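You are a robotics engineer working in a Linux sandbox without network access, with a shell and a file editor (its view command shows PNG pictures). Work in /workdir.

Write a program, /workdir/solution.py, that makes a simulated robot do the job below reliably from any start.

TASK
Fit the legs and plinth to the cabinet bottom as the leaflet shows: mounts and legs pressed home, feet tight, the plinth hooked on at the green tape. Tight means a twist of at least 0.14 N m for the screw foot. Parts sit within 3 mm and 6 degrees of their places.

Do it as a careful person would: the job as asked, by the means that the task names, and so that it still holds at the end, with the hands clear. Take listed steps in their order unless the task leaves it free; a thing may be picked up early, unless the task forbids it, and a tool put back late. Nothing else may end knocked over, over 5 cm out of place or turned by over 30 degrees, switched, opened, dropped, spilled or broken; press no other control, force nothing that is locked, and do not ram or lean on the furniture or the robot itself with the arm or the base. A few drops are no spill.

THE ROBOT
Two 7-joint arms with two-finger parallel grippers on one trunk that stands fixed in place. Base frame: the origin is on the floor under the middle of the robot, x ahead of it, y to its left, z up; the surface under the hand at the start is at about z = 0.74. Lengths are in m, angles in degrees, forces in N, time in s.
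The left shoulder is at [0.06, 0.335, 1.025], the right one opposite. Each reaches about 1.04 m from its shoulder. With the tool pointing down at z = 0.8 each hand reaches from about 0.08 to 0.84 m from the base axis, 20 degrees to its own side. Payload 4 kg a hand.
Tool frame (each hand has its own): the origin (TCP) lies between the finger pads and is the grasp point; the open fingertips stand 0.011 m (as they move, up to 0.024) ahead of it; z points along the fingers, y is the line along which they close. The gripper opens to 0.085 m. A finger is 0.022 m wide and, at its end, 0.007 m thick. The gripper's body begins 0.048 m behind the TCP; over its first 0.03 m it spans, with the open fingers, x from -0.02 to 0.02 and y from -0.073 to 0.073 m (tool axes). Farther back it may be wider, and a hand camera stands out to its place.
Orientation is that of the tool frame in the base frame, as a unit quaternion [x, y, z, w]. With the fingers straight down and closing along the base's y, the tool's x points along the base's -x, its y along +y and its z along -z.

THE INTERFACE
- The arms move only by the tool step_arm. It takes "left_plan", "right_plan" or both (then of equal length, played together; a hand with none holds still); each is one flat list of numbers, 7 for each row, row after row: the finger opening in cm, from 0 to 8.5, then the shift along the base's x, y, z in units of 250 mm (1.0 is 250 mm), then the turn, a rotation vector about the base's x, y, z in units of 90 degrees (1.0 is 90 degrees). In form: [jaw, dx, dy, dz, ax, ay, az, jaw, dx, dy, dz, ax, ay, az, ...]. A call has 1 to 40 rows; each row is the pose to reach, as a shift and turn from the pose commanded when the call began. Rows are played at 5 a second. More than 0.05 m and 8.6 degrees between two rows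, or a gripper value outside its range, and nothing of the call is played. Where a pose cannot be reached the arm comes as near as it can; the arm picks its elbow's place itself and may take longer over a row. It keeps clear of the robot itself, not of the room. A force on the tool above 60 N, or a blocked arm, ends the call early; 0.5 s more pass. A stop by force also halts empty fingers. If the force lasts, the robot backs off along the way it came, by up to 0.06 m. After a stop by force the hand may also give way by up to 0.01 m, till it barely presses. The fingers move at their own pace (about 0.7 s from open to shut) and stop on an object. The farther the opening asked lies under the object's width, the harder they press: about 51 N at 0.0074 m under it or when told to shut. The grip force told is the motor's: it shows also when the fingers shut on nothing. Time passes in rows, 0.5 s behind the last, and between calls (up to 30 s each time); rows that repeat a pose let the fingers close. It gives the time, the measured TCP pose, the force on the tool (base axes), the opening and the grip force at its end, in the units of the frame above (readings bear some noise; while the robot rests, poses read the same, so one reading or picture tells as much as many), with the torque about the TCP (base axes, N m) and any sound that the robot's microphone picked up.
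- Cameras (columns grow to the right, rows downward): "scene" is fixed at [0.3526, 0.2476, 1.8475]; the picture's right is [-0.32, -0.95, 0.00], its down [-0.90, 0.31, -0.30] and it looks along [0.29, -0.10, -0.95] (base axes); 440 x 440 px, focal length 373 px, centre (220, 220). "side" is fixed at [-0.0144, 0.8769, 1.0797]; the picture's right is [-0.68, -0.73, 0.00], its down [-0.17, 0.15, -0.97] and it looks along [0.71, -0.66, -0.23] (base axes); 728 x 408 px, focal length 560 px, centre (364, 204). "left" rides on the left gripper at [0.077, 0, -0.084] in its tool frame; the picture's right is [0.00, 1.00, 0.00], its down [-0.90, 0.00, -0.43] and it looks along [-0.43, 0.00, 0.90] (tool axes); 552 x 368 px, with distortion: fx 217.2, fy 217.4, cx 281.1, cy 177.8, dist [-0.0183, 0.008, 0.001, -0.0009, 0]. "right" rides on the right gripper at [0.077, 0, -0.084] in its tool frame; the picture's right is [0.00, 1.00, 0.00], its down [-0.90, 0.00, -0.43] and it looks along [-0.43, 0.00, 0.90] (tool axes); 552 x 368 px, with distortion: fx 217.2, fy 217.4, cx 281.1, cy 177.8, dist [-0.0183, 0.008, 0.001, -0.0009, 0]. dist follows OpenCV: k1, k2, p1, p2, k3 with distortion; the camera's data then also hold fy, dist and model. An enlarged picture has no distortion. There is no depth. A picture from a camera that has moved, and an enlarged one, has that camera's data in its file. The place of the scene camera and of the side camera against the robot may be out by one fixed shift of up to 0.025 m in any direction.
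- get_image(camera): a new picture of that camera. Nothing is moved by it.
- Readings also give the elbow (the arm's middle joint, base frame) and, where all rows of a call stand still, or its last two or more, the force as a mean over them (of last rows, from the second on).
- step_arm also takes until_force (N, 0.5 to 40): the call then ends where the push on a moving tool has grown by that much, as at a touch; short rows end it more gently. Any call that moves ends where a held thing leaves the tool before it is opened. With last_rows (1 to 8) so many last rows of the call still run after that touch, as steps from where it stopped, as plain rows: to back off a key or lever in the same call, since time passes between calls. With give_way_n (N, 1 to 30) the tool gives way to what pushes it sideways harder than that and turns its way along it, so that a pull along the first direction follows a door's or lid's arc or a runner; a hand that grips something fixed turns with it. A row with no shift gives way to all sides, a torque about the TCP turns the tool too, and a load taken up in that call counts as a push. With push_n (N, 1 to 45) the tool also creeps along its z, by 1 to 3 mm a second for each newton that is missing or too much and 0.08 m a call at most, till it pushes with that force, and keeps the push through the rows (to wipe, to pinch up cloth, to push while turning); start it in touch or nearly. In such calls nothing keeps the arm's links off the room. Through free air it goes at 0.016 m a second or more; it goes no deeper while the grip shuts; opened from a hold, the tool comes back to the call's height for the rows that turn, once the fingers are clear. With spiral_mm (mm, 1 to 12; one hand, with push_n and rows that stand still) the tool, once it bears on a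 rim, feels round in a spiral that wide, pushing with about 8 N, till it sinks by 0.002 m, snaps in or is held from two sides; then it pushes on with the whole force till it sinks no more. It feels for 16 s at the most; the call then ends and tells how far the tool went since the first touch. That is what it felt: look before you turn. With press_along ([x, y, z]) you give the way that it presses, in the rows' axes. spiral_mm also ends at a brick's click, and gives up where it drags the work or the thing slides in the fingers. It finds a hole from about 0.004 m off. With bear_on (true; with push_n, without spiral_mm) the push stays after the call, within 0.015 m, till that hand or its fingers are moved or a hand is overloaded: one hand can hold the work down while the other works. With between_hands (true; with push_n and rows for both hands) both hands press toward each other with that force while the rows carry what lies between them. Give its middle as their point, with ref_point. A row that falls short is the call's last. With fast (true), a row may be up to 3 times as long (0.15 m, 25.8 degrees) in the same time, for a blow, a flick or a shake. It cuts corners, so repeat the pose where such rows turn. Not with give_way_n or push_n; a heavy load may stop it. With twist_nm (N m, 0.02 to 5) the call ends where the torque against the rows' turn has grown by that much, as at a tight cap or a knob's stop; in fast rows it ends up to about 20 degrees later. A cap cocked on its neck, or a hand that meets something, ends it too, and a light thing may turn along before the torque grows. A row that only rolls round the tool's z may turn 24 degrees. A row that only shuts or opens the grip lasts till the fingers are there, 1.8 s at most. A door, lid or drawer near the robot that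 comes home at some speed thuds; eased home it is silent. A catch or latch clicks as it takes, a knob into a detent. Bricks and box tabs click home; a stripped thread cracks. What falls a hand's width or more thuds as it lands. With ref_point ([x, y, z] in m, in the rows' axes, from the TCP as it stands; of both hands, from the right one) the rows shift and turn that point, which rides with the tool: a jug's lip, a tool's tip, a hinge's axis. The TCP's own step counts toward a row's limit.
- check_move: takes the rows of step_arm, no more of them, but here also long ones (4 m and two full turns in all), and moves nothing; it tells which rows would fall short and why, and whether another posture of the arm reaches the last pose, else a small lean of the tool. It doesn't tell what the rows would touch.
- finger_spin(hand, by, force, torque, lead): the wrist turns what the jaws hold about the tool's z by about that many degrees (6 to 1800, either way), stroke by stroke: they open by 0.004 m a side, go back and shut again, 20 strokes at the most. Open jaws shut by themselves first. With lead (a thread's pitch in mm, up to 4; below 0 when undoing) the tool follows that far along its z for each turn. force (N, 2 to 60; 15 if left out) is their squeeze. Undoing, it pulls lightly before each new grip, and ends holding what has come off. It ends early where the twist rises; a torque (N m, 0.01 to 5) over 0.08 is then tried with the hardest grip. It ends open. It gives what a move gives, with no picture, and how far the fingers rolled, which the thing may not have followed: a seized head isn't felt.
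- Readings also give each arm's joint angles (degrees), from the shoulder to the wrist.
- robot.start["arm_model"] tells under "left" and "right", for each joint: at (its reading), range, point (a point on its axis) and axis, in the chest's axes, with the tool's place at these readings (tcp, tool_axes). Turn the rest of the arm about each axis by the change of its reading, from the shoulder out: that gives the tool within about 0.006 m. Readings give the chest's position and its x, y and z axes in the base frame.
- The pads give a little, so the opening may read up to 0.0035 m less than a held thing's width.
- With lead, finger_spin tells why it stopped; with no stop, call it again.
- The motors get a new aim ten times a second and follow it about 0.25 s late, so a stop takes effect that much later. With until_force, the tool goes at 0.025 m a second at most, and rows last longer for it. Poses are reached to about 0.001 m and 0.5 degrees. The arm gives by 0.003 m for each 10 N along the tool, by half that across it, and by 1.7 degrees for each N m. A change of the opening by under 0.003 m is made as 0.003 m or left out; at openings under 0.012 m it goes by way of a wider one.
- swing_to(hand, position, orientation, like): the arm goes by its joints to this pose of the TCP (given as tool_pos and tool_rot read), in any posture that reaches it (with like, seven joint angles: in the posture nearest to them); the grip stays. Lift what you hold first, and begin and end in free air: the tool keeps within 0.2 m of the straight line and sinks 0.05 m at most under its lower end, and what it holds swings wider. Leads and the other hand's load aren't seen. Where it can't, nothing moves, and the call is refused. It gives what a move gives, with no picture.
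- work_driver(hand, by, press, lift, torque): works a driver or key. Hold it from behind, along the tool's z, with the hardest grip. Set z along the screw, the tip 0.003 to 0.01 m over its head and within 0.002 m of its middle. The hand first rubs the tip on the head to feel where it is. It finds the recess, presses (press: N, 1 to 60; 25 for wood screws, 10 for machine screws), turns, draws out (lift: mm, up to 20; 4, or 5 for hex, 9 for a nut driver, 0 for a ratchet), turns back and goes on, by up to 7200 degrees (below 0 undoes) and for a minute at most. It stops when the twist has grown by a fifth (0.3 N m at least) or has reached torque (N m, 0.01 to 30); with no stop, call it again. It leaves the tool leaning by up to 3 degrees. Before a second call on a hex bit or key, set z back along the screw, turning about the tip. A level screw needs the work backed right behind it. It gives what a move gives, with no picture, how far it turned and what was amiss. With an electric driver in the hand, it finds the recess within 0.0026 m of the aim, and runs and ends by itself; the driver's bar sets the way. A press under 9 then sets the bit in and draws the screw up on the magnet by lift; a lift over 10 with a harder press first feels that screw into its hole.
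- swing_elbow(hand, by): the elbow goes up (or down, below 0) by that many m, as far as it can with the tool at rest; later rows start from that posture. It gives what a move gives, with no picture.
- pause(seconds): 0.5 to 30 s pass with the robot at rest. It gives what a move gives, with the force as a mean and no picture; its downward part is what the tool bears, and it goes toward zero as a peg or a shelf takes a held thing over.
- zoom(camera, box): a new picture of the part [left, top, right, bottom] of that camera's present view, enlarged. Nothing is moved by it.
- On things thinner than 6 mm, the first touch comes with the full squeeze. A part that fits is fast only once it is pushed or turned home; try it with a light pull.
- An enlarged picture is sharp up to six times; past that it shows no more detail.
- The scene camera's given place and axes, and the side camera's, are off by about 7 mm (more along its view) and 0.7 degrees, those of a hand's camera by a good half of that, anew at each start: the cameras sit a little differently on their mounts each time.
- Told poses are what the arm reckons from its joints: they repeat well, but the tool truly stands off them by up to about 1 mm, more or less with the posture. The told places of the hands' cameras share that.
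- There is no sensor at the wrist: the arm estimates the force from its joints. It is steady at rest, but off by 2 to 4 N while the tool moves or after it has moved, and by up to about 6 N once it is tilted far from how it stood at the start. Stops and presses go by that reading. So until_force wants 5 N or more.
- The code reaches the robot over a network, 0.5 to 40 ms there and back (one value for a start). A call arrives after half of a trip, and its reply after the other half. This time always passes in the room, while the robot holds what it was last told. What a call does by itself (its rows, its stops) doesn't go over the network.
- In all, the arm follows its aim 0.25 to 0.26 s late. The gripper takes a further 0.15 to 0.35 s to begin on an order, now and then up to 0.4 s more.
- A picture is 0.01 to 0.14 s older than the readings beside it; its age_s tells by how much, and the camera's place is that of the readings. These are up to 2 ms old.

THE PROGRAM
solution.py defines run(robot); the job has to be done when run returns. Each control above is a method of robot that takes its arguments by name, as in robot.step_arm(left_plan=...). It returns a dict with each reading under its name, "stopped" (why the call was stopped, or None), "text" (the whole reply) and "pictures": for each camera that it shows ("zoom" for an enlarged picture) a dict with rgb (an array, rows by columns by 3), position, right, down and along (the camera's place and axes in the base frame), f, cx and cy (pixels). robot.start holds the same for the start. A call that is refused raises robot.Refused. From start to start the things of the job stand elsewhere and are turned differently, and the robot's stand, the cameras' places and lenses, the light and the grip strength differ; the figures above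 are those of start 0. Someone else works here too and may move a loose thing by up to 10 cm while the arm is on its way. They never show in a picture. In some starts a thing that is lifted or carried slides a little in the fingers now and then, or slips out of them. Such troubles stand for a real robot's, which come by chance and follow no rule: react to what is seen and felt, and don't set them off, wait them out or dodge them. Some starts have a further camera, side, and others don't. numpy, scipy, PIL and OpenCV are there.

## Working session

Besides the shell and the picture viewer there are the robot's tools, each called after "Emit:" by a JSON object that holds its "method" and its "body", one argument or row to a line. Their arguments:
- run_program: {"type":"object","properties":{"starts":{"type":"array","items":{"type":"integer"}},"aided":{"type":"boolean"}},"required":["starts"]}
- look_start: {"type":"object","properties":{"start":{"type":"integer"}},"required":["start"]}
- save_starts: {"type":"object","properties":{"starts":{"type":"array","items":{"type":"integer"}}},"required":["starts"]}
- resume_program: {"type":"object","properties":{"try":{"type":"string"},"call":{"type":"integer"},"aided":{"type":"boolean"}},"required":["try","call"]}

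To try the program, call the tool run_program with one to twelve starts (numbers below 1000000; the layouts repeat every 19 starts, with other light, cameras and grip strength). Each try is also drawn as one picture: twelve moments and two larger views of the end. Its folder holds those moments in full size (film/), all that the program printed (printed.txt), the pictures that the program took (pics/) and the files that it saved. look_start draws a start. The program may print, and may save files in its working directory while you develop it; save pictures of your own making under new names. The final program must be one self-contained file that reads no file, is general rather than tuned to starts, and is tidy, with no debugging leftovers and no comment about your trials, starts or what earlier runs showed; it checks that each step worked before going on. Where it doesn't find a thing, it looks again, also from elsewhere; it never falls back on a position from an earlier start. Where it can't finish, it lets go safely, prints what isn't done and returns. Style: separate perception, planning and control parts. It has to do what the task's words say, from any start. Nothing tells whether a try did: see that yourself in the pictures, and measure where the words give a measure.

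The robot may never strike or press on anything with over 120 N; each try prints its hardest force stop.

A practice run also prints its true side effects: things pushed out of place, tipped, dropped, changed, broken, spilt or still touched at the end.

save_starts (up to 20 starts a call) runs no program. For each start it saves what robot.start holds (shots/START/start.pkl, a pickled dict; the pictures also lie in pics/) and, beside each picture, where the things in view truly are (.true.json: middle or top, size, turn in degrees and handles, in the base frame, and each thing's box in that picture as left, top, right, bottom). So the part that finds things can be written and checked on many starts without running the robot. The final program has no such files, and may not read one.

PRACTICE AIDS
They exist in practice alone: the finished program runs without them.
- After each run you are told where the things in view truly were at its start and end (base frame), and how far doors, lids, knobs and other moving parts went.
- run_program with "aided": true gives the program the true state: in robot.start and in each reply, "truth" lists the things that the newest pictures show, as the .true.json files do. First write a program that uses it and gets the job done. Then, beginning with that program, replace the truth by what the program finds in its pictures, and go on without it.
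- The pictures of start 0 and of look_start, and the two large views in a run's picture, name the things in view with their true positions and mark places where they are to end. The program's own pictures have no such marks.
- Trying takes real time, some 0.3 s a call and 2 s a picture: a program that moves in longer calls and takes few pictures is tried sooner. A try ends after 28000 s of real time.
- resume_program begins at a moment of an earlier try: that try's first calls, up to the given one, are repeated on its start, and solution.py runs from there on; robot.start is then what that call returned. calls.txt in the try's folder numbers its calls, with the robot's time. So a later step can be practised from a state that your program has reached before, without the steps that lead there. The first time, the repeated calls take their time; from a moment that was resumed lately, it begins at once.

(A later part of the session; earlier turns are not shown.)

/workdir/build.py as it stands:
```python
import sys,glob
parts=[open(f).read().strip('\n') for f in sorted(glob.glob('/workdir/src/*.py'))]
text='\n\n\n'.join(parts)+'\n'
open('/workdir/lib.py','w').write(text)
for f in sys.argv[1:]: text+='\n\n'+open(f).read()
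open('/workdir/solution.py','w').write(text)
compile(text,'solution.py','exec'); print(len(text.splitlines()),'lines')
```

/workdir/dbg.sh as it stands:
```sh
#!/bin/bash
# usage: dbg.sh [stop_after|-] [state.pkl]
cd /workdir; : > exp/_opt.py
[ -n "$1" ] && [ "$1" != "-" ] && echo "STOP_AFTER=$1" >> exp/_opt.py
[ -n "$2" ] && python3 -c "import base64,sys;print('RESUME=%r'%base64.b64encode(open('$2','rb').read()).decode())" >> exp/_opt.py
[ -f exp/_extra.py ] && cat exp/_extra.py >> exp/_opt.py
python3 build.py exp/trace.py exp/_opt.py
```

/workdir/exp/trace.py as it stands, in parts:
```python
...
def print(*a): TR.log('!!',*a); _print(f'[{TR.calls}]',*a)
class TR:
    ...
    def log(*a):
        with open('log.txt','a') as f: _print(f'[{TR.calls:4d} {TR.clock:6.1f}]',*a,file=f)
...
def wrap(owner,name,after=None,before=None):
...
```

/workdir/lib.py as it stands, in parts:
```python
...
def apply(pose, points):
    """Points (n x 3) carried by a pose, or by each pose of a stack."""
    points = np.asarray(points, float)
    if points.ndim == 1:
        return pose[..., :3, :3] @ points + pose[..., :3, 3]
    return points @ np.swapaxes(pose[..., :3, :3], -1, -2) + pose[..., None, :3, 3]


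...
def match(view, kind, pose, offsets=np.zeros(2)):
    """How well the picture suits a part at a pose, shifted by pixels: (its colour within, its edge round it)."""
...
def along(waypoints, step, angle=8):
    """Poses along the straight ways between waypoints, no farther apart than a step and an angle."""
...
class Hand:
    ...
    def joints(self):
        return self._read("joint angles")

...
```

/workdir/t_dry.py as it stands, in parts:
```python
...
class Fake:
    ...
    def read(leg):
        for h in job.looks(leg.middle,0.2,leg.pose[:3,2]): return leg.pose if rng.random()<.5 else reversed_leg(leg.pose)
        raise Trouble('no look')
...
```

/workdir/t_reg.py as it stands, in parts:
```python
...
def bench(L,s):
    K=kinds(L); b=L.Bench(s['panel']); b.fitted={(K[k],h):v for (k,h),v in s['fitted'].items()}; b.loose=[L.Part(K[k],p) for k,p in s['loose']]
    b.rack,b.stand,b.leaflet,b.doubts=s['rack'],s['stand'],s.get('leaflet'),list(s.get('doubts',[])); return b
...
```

View /workdir/view/b.jpg

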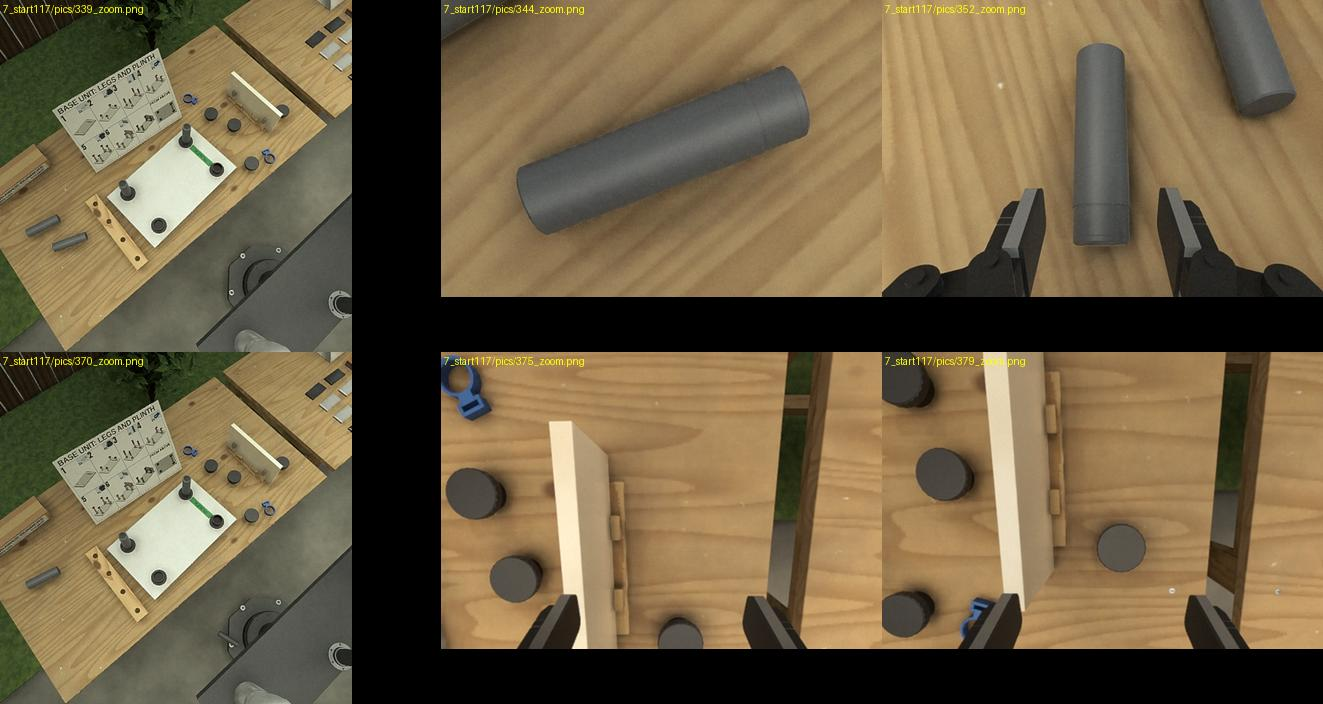

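```bash
cd /workdir && cat > exp/_extra.py <<'EOF'
def b_move(h,*w,**k):
    if h.load is not None:
        P=along([h.pose,*w],k.get('step',0.035))@h.load.grasp; M=apply(P,h.load.kind.middle)
        if np.linalg.norm(M[-1]-M[0])>.08:
            TR.log(' CARRY',h.load.kind.name,h.name[0],len(M),'rows','table',TR.job.bench.table.span.ravel()*1e3,' '.join('(%.0f %.0f %.0f)'%tuple(m*1e3) for m in M[np.unique(np.linspace(0,len(M)-1,9).round().astype(int))]))
wrap(Hand,'move',before=b_move)
EOF
./dbg.sh 2
```

```text
2423 lines
```

Emit:
{"method": "run_program", "body": {
  "starts": [117],
  "aided": true
}}

```text
start 117: the program ran to its end; ended at 626 s after 416 calls; force stops 0; side effects: none; picture: runs/038_start117/film.png
truly, at the start (base frame, m): cabinet bottom panel middle [0.648, 0.162, 0.749], turned -86.0 degrees; plinth clip middle [0.487, -0.202, 0.747], turned -17.0 degrees; plinth clip middle [0.889, -0.134, 0.747], turned -155.0 degrees; plinth board middle [0.689, -0.284, 0.808], turned -88.0 degrees; leg mount middle [0.51, 0.44, 0.764], turned -90.0 degrees; cabinet leg middle [0.569, 0.532, 0.756], turned 21.0 degrees; screw foot middle [0.506, -0.12, 0.756], turned -85.0 degrees; leg mount middle [0.596, 0.44, 0.764], turned -90.0 degrees; cabinet leg middle [0.533, 0.633, 0.756], turned 33.0 degrees; screw foot middle [0.672, -0.185, 0.756], turned -83.0 degrees; leg mount middle [0.73, 0.485, 0.76], turned -17.0 degrees; cabinet leg middle [0.711, 0.589, 0.756], turned -109.0 degrees; screw foot middle [0.771, -0.147, 0.756], turned 18.0 degrees; leg mount middle [0.876, 0.47, 0.76], turned 177.0 degrees; cabinet leg middle [0.824, 0.633, 0.756], turned 78.0 degrees; screw foot middle [0.592, -0.384, 0.756],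 turned -176.0 degrees
truly, at the end (base frame, m): cabinet bottom panel middle [0.65, 0.16, 0.749], turned -86.0 degrees; plinth clip middle [0.487, -0.202, 0.747], turned -17.0 degrees; plinth clip middle [0.889, -0.134, 0.747], turned -155.0 degrees; plinth board middle [0.689, -0.284, 0.808], turned -88.0 degrees; leg mount middle [0.723, 0.321, 0.766], turned -175.0 degrees; cabinet leg middle [0.723, 0.321, 0.823], turned 100.0 degrees; screw foot middle [0.506, -0.12, 0.756], turned -85.0 degrees; leg mount middle [0.577, -0.001, 0.766], turned -146.0 degrees; cabinet leg middle [0.746, 0.012, 0.823], turned 104.0 degrees; screw foot middle [0.672, -0.185, 0.756], turned -83.0 degrees; leg mount middle [0.746, 0.012, 0.766], turned -97.0 degrees; cabinet leg middle [0.577, -0.001, 0.823], turned 65.0 degrees; screw foot middle [0.771, -0.147, 0.756], turned 18.0 degrees; leg mount middle [0.553, 0.308, 0.766], turned 45.0 degrees; cabinet leg middle [0.553, 0.308, 0.823], turned 53.0 degrees; screw foot middle [0.592, -0.384, 0.756], turned -176.0 degrees
[342] Trouble: the leg slipped out of the fingers.
```

```bash
cd /workdir && grep -E "CARRY|===|!!|thud|plan " runs/038_start117/log.txt | cut -c1-260 | tail -32; awk '$1>=338 && $1<=344' runs/038_start117/joints.txt | cut -c1-330
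```

```text
[  88  126.1]  plan mount [510.2 440.7 760.1] L cost 0.5 lean 0 w 0.041 final True cpu 0.2
[  97  143.4]  CARRY mount l 16 rows table [ 428. 1148. -500.  804.] (510 440 825) (528 435 845) (563 424 845) (598 414 845) (633 403 845) (650 398 845) (685 388 845) (720 378 845) (720 378 808)
[ 107  159.9] === mount 0 attempt 0
[ 115  166.7]  plan mount [596.5 440.8 759.9] L cost 0.5 lean 0 w 0.041 final True cpu 0.3
[ 125  184.4]  CARRY mount l 13 rows table [ 428. 1148. -500.  804.] (594 408 805) (591 344 805) (589 312 806) (588 280 806) (584 216 806) (581 151 807) (579 119 807) (578 87 807) (576 55 808)
[ 135  200.0] === mount 2 attempt 0
[ 143  207.3]  plan mount [875.2 470.  759.4] L cost 0.9 lean 30 w 0.041 final True cpu 0.2
[ 153  225.5]  CARRY mount l 20 rows table [ 428. 1148. -500.  804.] (860 466 801) (828 459 801) (779 441 802) (746 427 803) (698 404 804) (667 388 805) (635 371 806) (601 354 807) (590 348 808)
[ 164  242.6] === leg 1 attempt 0
[ 179  262.3]  plan leg [532.3 632.4 755.4] L cost 3.1 lean 0 w 0.032 final False cpu 2.8
[ 188  276.6]  CARRY leg l 21 rows table [ 428. 1148. -500.  804.] (531 632 815) (544 612 835) (581 551 835) (610 485 835) (626 439 835) (636 392 835) (645 319 835) (644 246 835) (643 221 814)
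[ 195  288.5]  plan leg [643.2 221.3 773.8] L cost 1.0 lean 45 w 0.032 final True cpu 0.5
[ 205  302.4]  CARRY leg l 29 rows table [ 428. 1148. -500.  804.] (646 221 840) (652 210 893) (660 193 893) (672 171 894) (690 139 894) (708 105 894) (722 77 895) (734 46 895) (745 14 876)
[ 216  322.6] === leg 3 attempt 0
[ 231  342.9]  plan leg [568.3 531.5 755.3] L cost 3.1 lean 0 w 0.032 final False cpu 3.0
[ 240  357.1]  CARRY leg l 15 rows table [ 428. 1148. -500.  804.] (568 531 815) (574 505 835) (587 454 835) (593 428 835) (606 376 835) (618 325 835) (624 299 835) (637 247 835) (643 221 814)
[ 246  367.2]  plan leg [643.2 221.4 773.8] L cost 1.0 lean 45 w 0.032 final True cpu 0.4
[ 256  381.4]  CARRY leg l 32 rows table [ 428. 1148. -500.  804.] (641 220 839) (643 227 892) (647 239 893) (654 251 893) (664 265 893) (673 275 893) (687 290 893) (706 309 893) (720 323 876)
[ 261  389.1]  CARRY leg l 13 rows table [ 428. 1148. -500.  804.] (705 323 891) (675 324 922) (660 325 938) (645 325 954) (615 327 986) (585 328 1018) (570 329 1034) (555 330 1051) (540 330 1067)
[ 269  399.0]  CARRY leg l 25 rows table [ 428. 1148. -500.  804.] (275 675 1059) (350 661 1035) (422 632 1010) (491 594 986) (554 548 963) (611 495 939) (658 434 915) (697 368 892) (720 323 876)
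[ 280  417.3] === leg 0 attempt 0
[ 295  436.4]  plan leg [711.1 589.3 755.2] L cost 1.3 lean 45 w 0.032 final True cpu 0.4
[ 305  449.6]  CARRY leg l 24 rows table [ 428. 1148. -500.  804.] (711 590 825) (711 590 915) (689 492 913) (666 394 911) (644 295 911) (629 229 911) (606 131 912) (583 33 914) (576 0 876)
[ 316  467.2] === leg 2 attempt 0
[ 331  484.5]  plan leg [823.5 632.2 755.4] L cost 3.5 lean 25 w 0.032 final False cpu 2.8
[ 341  500.1]  CARRY leg l 23 rows table [ 428. 1148. -500.  804.] (823 632 815) (777 593 835) (713 533 835) (674 493 834) (619 421 834) (582 341 834) (572 288 834) (572 209 834) (578 156 814)
[ 342  501.9] !! Trouble: the leg slipped out of the fingers.
[ 344  505.7] === leg 2 attempt 1
[ 372  538.4]  plan leg [818.2 614.9 755.2] L cost 3.5 lean 23 w 0.032 final False cpu 2.7
[ 382  553.8]  CARRY leg l 23 rows table [ 428. 1148. -500.  804.] (818 615 816) (773 577 835) (709 520 835) (671 481 835) (616 411 835) (581 335 835) (571 284 834) (572 207 834) (578 156 814)
[ 389  566.6]  plan leg [578.2 156.1 773.8] L cost 1.0 lean 45 w 0.032 final True cpu 0.4
[ 400  582.8]  CARRY leg l 28 rows table [ 428. 1148. -500.  804.] (569 156 839) (569 162 892) (566 189 891) (563 208 891) (560 234 891) (557 253 892) (555 272 892) (552 297 893) (551 309 876)
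338 497.7 step_arm l 11 [816.7 630.  773.4] [0.744, 0.633, 0.208, 0.052] [-14.7, 69.8, 19.7, 43.2, -21.2, 44.6, -51.2] 0.0483 [-3.6, -2.9, 1.0] [0.35, -0.55, 0.02] left joints allow a turn about the tool's z of: [250.0, -130.0]
339 498.8 step_arm l 1 [816.8 630.  773.7] [0.743, 0.634, 0.208, 0.051] [-14.7, 69.8, 19.7, 43.2, -21.2, 44.6, -51.2] 0.0319 [-3.3, -2.9, 1.3] [0.35, -0.56, 0.04] left joints allow a turn about the tool's z of: [250.0, -130.0]
340 500.1 step_arm l 4 [816.  629.6 813.2] [0.744, 0.634, 0.207, 0.051] [-14.6, 66.9, 20.2, 42.2, -20.5, 48.6, -51.7] 0.0319 [-1.7, -1.4, -1.4] [0.3, -0.34, -0.06] left joints allow a turn about the tool's z of: [250.0, -130.0]
342 501.9 step_arm l 16 [753.7 573.5 853.8] [0.738, 0.643, 0.201, 0.041] [-7.4, 53.4, 21.6, 65.3, -18.8, 40.9, -53.1] 0.0225 [-1.6, -0.7, 1.0] [-0.01, -0.27, -0.01] left joints allow a turn about the tool's z of: [270.0, -140.0] stopped in row 5 (left hand): the held thing left the tool; the commanded pose is now the measured on
343 503.0 step_arm l 1 [753.8 573.4 853.8] [0.738, 0.643, 0.201, 0.041] [-7.4, 53.4, 21.6, 65.2, -18.8, 41.0, -53.1] 0.0304 [-1.3, -0.6, 1.3] [0.1, -0.11, -0.04] left joints allow a turn about the tool's z of: [270.0, -140.0]
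344 505.7 step_arm l 11 [735.8 563.3 900.1] [0.738, 0.643, 0.201, 0.041] [-5.9, 47.8, 22.7, 68.1, -17.6, 43.9, -53.6] 0.0304 [-2.5, -2.3, 2.5] [0.33, -0.14, -0.09] left joints allow a turn about the tool's z of: [270.0, -140.0]
```

```bash
cd /workdir && python3 - <<'EOF'
import glob,re
runs=0; parks=0; parkruns=0; slips=[]; offtime=0; heldtime=0; carries=0
for d in sorted(glob.glob('runs/02[0-9]_start*')+glob.glob('runs/01[89]_start*')):
    try: L=open(d+'/joints.txt').read().split('\n'); log=open(d+'/log.txt').read()
    except: continue
    rows=[]
    for l in L:
        m=re.match(r'(\d+) ([\d.]+) (\w+) (\w) (\d+) \[([^\]]*)\] \[[^\]]*\] \[[^\]]*\] ([\d.e-]+) (.*)',l)
        if m: rows.append((int(m[1]),float(m[2]),m[3],m[4],[float(x) for x in m[6].split()],float(m[7]),m[8]))
    if not rows or rows[0][0]>5: continue
    runs+=1; p=0
    held=[int(x) for x in re.findall(r'\[ *(\d+) +[\d.]+\]  sight \d False',log)]
    for c in held:
        nxt=[r for r in rows if c<r[0]<=c+4]
        prev=[r for r in rows if r[0]<c][-1]
        if prev[5]<0.065 and any(r[2]=='swing_to' for r in nxt): p+=1
    parks+=p; parkruns+=p>0
    for c in [int(x) for x in re.findall(r'\[ *(\d+) +[\d.]+\] !! Trouble: the \w+ slipped',log)]:
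        r=[r for r in rows if r[0]<=c]
        k=len(r)-2
        while k>0 and abs(r[k-1][5]-r[len(r)-2][5])<0.004 and r[k-1][3]==r[-1][3]: k-=1
        slips.append((round(r[-1][1]-r[k][1],1),int(r[-1][4][0])))
print('runs',runs,'parks with load',parks,'in',parkruns,'runs; slips',len(slips)); print(sorted(slips))
EOF
```

```text
runs 52 parks with load 21 in 15 runs; slips 127
[(1.2, 674), (1.3, 615), (1.5, 455), (1.5, 456), (1.5, 481), (1.5, 496), (1.5, 566), (1.5, 578), (1.5, 586), (1.5, 588), (1.5, 591), (1.5, 598), (1.5, 600), (1.5, 601), (1.5, 615), (1.5, 622), (1.5, 627), (1.5, 629), (1.5, 634), (1.5, 640), (1.5, 641), (1.5, 645), (1.5, 650), (1.5, 650), (1.5, 661), (1.5, 662), (1.5, 664), (1.5, 672), (1.5, 674), (1.5, 676), (1.5, 685), (1.5, 689), (1.5, 692), (1.5, 695), (1.5, 700), (1.5, 709), (1.5, 711), (1.5, 723), (1.5, 733), (1.5, 734), (1.5, 734), (1.5, 736), (1.5, 739), (1.5, 748), (1.5, 760), (1.5, 763), (1.5, 838), (1.5, 847), (1.5, 936), (1.6, 501), (1.6, 528), (1.6, 541), (1.6, 559), (1.6, 576), (1.6, 658), (1.6, 677), (1.6, 729), (1.6, 731), (1.6, 822), (1.7, 485), (1.7, 501), (1.7, 536), (1.7, 546), (1.7, 550), (1.7, 555), (1.7, 568), (1.7, 571), (1.7, 574), (1.7, 583), (1.7, 584), (1.7, 589), (1.7, 597), (1.7, 599), (1.7, 615), (1.7, 617), (1.7, 621), (1.7, 646), (1.7, 648), (1.7, 651), (1.7, 667), (1.7, 673), (1.7, 675), (1.7, 689), (1.7, 694), (1.7, 701), (1.7, 707), (1.7, 714), (1.7, 717), (1.7, 723), (1.7, 746), (1.7, 749), (1.7, 775), (1.7, 803), (1.7, 804), (1.8, 510), (1.8, 561), (1.8, 612), (1.8, 686), (1.8, 691), (1.8, 698), (1.8, 864), (1.9, 547), (2.0, 478), (2.0, 669), (2.2, 677), (2.5, 668), (2.5, 740), (2.5, 791), (2.6, 659), (2.9, 598), (2.9, 655), (2.9, 764), (2.9, 767), (3.4, 589), (3.4, 856), (3.7, 579), (4.5, 701), (4.9, 603), (4.9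, 651), (5.0, 708), (5.3, 616), (5.6, 683), (6.2, 600), (6.4, 564), (6.6, 606), (6.8, 660), (7.2, 572)]
```

```bash
cd /workdir && rm -f exp/_extra.py && python3 build.py && cmp solution.py solution_033.py && echo "identical to the tested program"; grep -nE "truth|open\(|pickle|imwrite|TR\.|TODO" solution.py; grep -n "print(" solution.py
```

```text
2261 lines
identical to the tested program
2242:                print(f"Trouble: {trouble}.")
2254:            print("Not done: " + "; ".join(kind.name if kind is PLINTH else f"{kind.name} at the {HOLE_NAMES[hole]}"
```

Emit:
{"method": "run_program", "body": {
  "starts": [119],
  "aided": false
}}

```text
start 119: the program ran to its end; ended at 1604 s after 927 calls; force stops 0; side effects: none; picture: runs/039_start119/film.png
truly, at the start (base frame, m): cabinet bottom panel middle [0.654, 0.118, 0.749], turned -91.0 degrees; plinth clip middle [0.496, -0.326, 0.747], turned 5.0 degrees; plinth clip middle [0.791, -0.267, 0.747], turned 7.0 degrees; plinth board middle [0.681, -0.333, 0.808], turned -93.0 degrees; leg mount middle [0.49, 0.392, 0.764], turned -91.0 degrees; cabinet leg middle [0.522, 0.53, 0.756], turned 34.0 degrees; screw foot middle [0.56, -0.203, 0.756], turned -83.0 degrees; leg mount middle [0.576, 0.391, 0.764], turned -91.0 degrees; cabinet leg middle [0.691, 0.473, 0.756], turned 178.0 degrees; screw foot middle [0.696, -0.444, 0.756], turned -119.0 degrees; leg mount middle [0.662, 0.389, 0.764], turned -91.0 degrees; cabinet leg middle [0.666, 0.621, 0.756], turned 88.0 degrees; screw foot middle [0.669, -0.159, 0.756], turned -17.0 degrees; leg mount middle [0.826, 0.424, 0.76], turned 85.0 degrees; cabinet leg middle [0.925, 0.448, 0.756], turned 67.0 degrees; screw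 foot middle [0.768, -0.185, 0.756], turned -64.0 degrees
truly, at the end (base frame, m): cabinet bottom panel middle [0.653, 0.117, 0.749], turned -90.0 degrees; plinth clip middle [0.736, -0.049, 0.793], turned -92.0 degrees; plinth clip middle [0.566, -0.046, 0.793], turned -91.0 degrees; plinth board middle [0.652, -0.082, 0.82], turned -91.0 degrees; leg mount middle [0.567, -0.037, 0.766], turned -30.0 degrees; cabinet leg middle [0.737, -0.038, 0.823], turned 90.0 degrees; screw foot middle [0.739, 0.272, 0.88], turned -38.0 degrees; leg mount middle [0.739, 0.272, 0.766], turned -136.0 degrees; cabinet leg middle [0.567, -0.037, 0.823], turned 75.0 degrees; screw foot middle [0.567, -0.037, 0.88], turned -60.0 degrees; leg mount middle [0.569, 0.273, 0.766], turned -49.0 degrees; cabinet leg middle [0.739, 0.272, 0.823], turned 95.0 degrees; screw foot middle [0.737, -0.038, 0.88], turned -3.0 degrees; leg mount middle [0.737, -0.038, 0.766], turned 41.0 degrees; cabinet leg middle [0.569, 0.273, 0.823], turned 21.0 degrees; screw foot middle [0.569, 0.273, 0.88], turned -64.0 degrees
```

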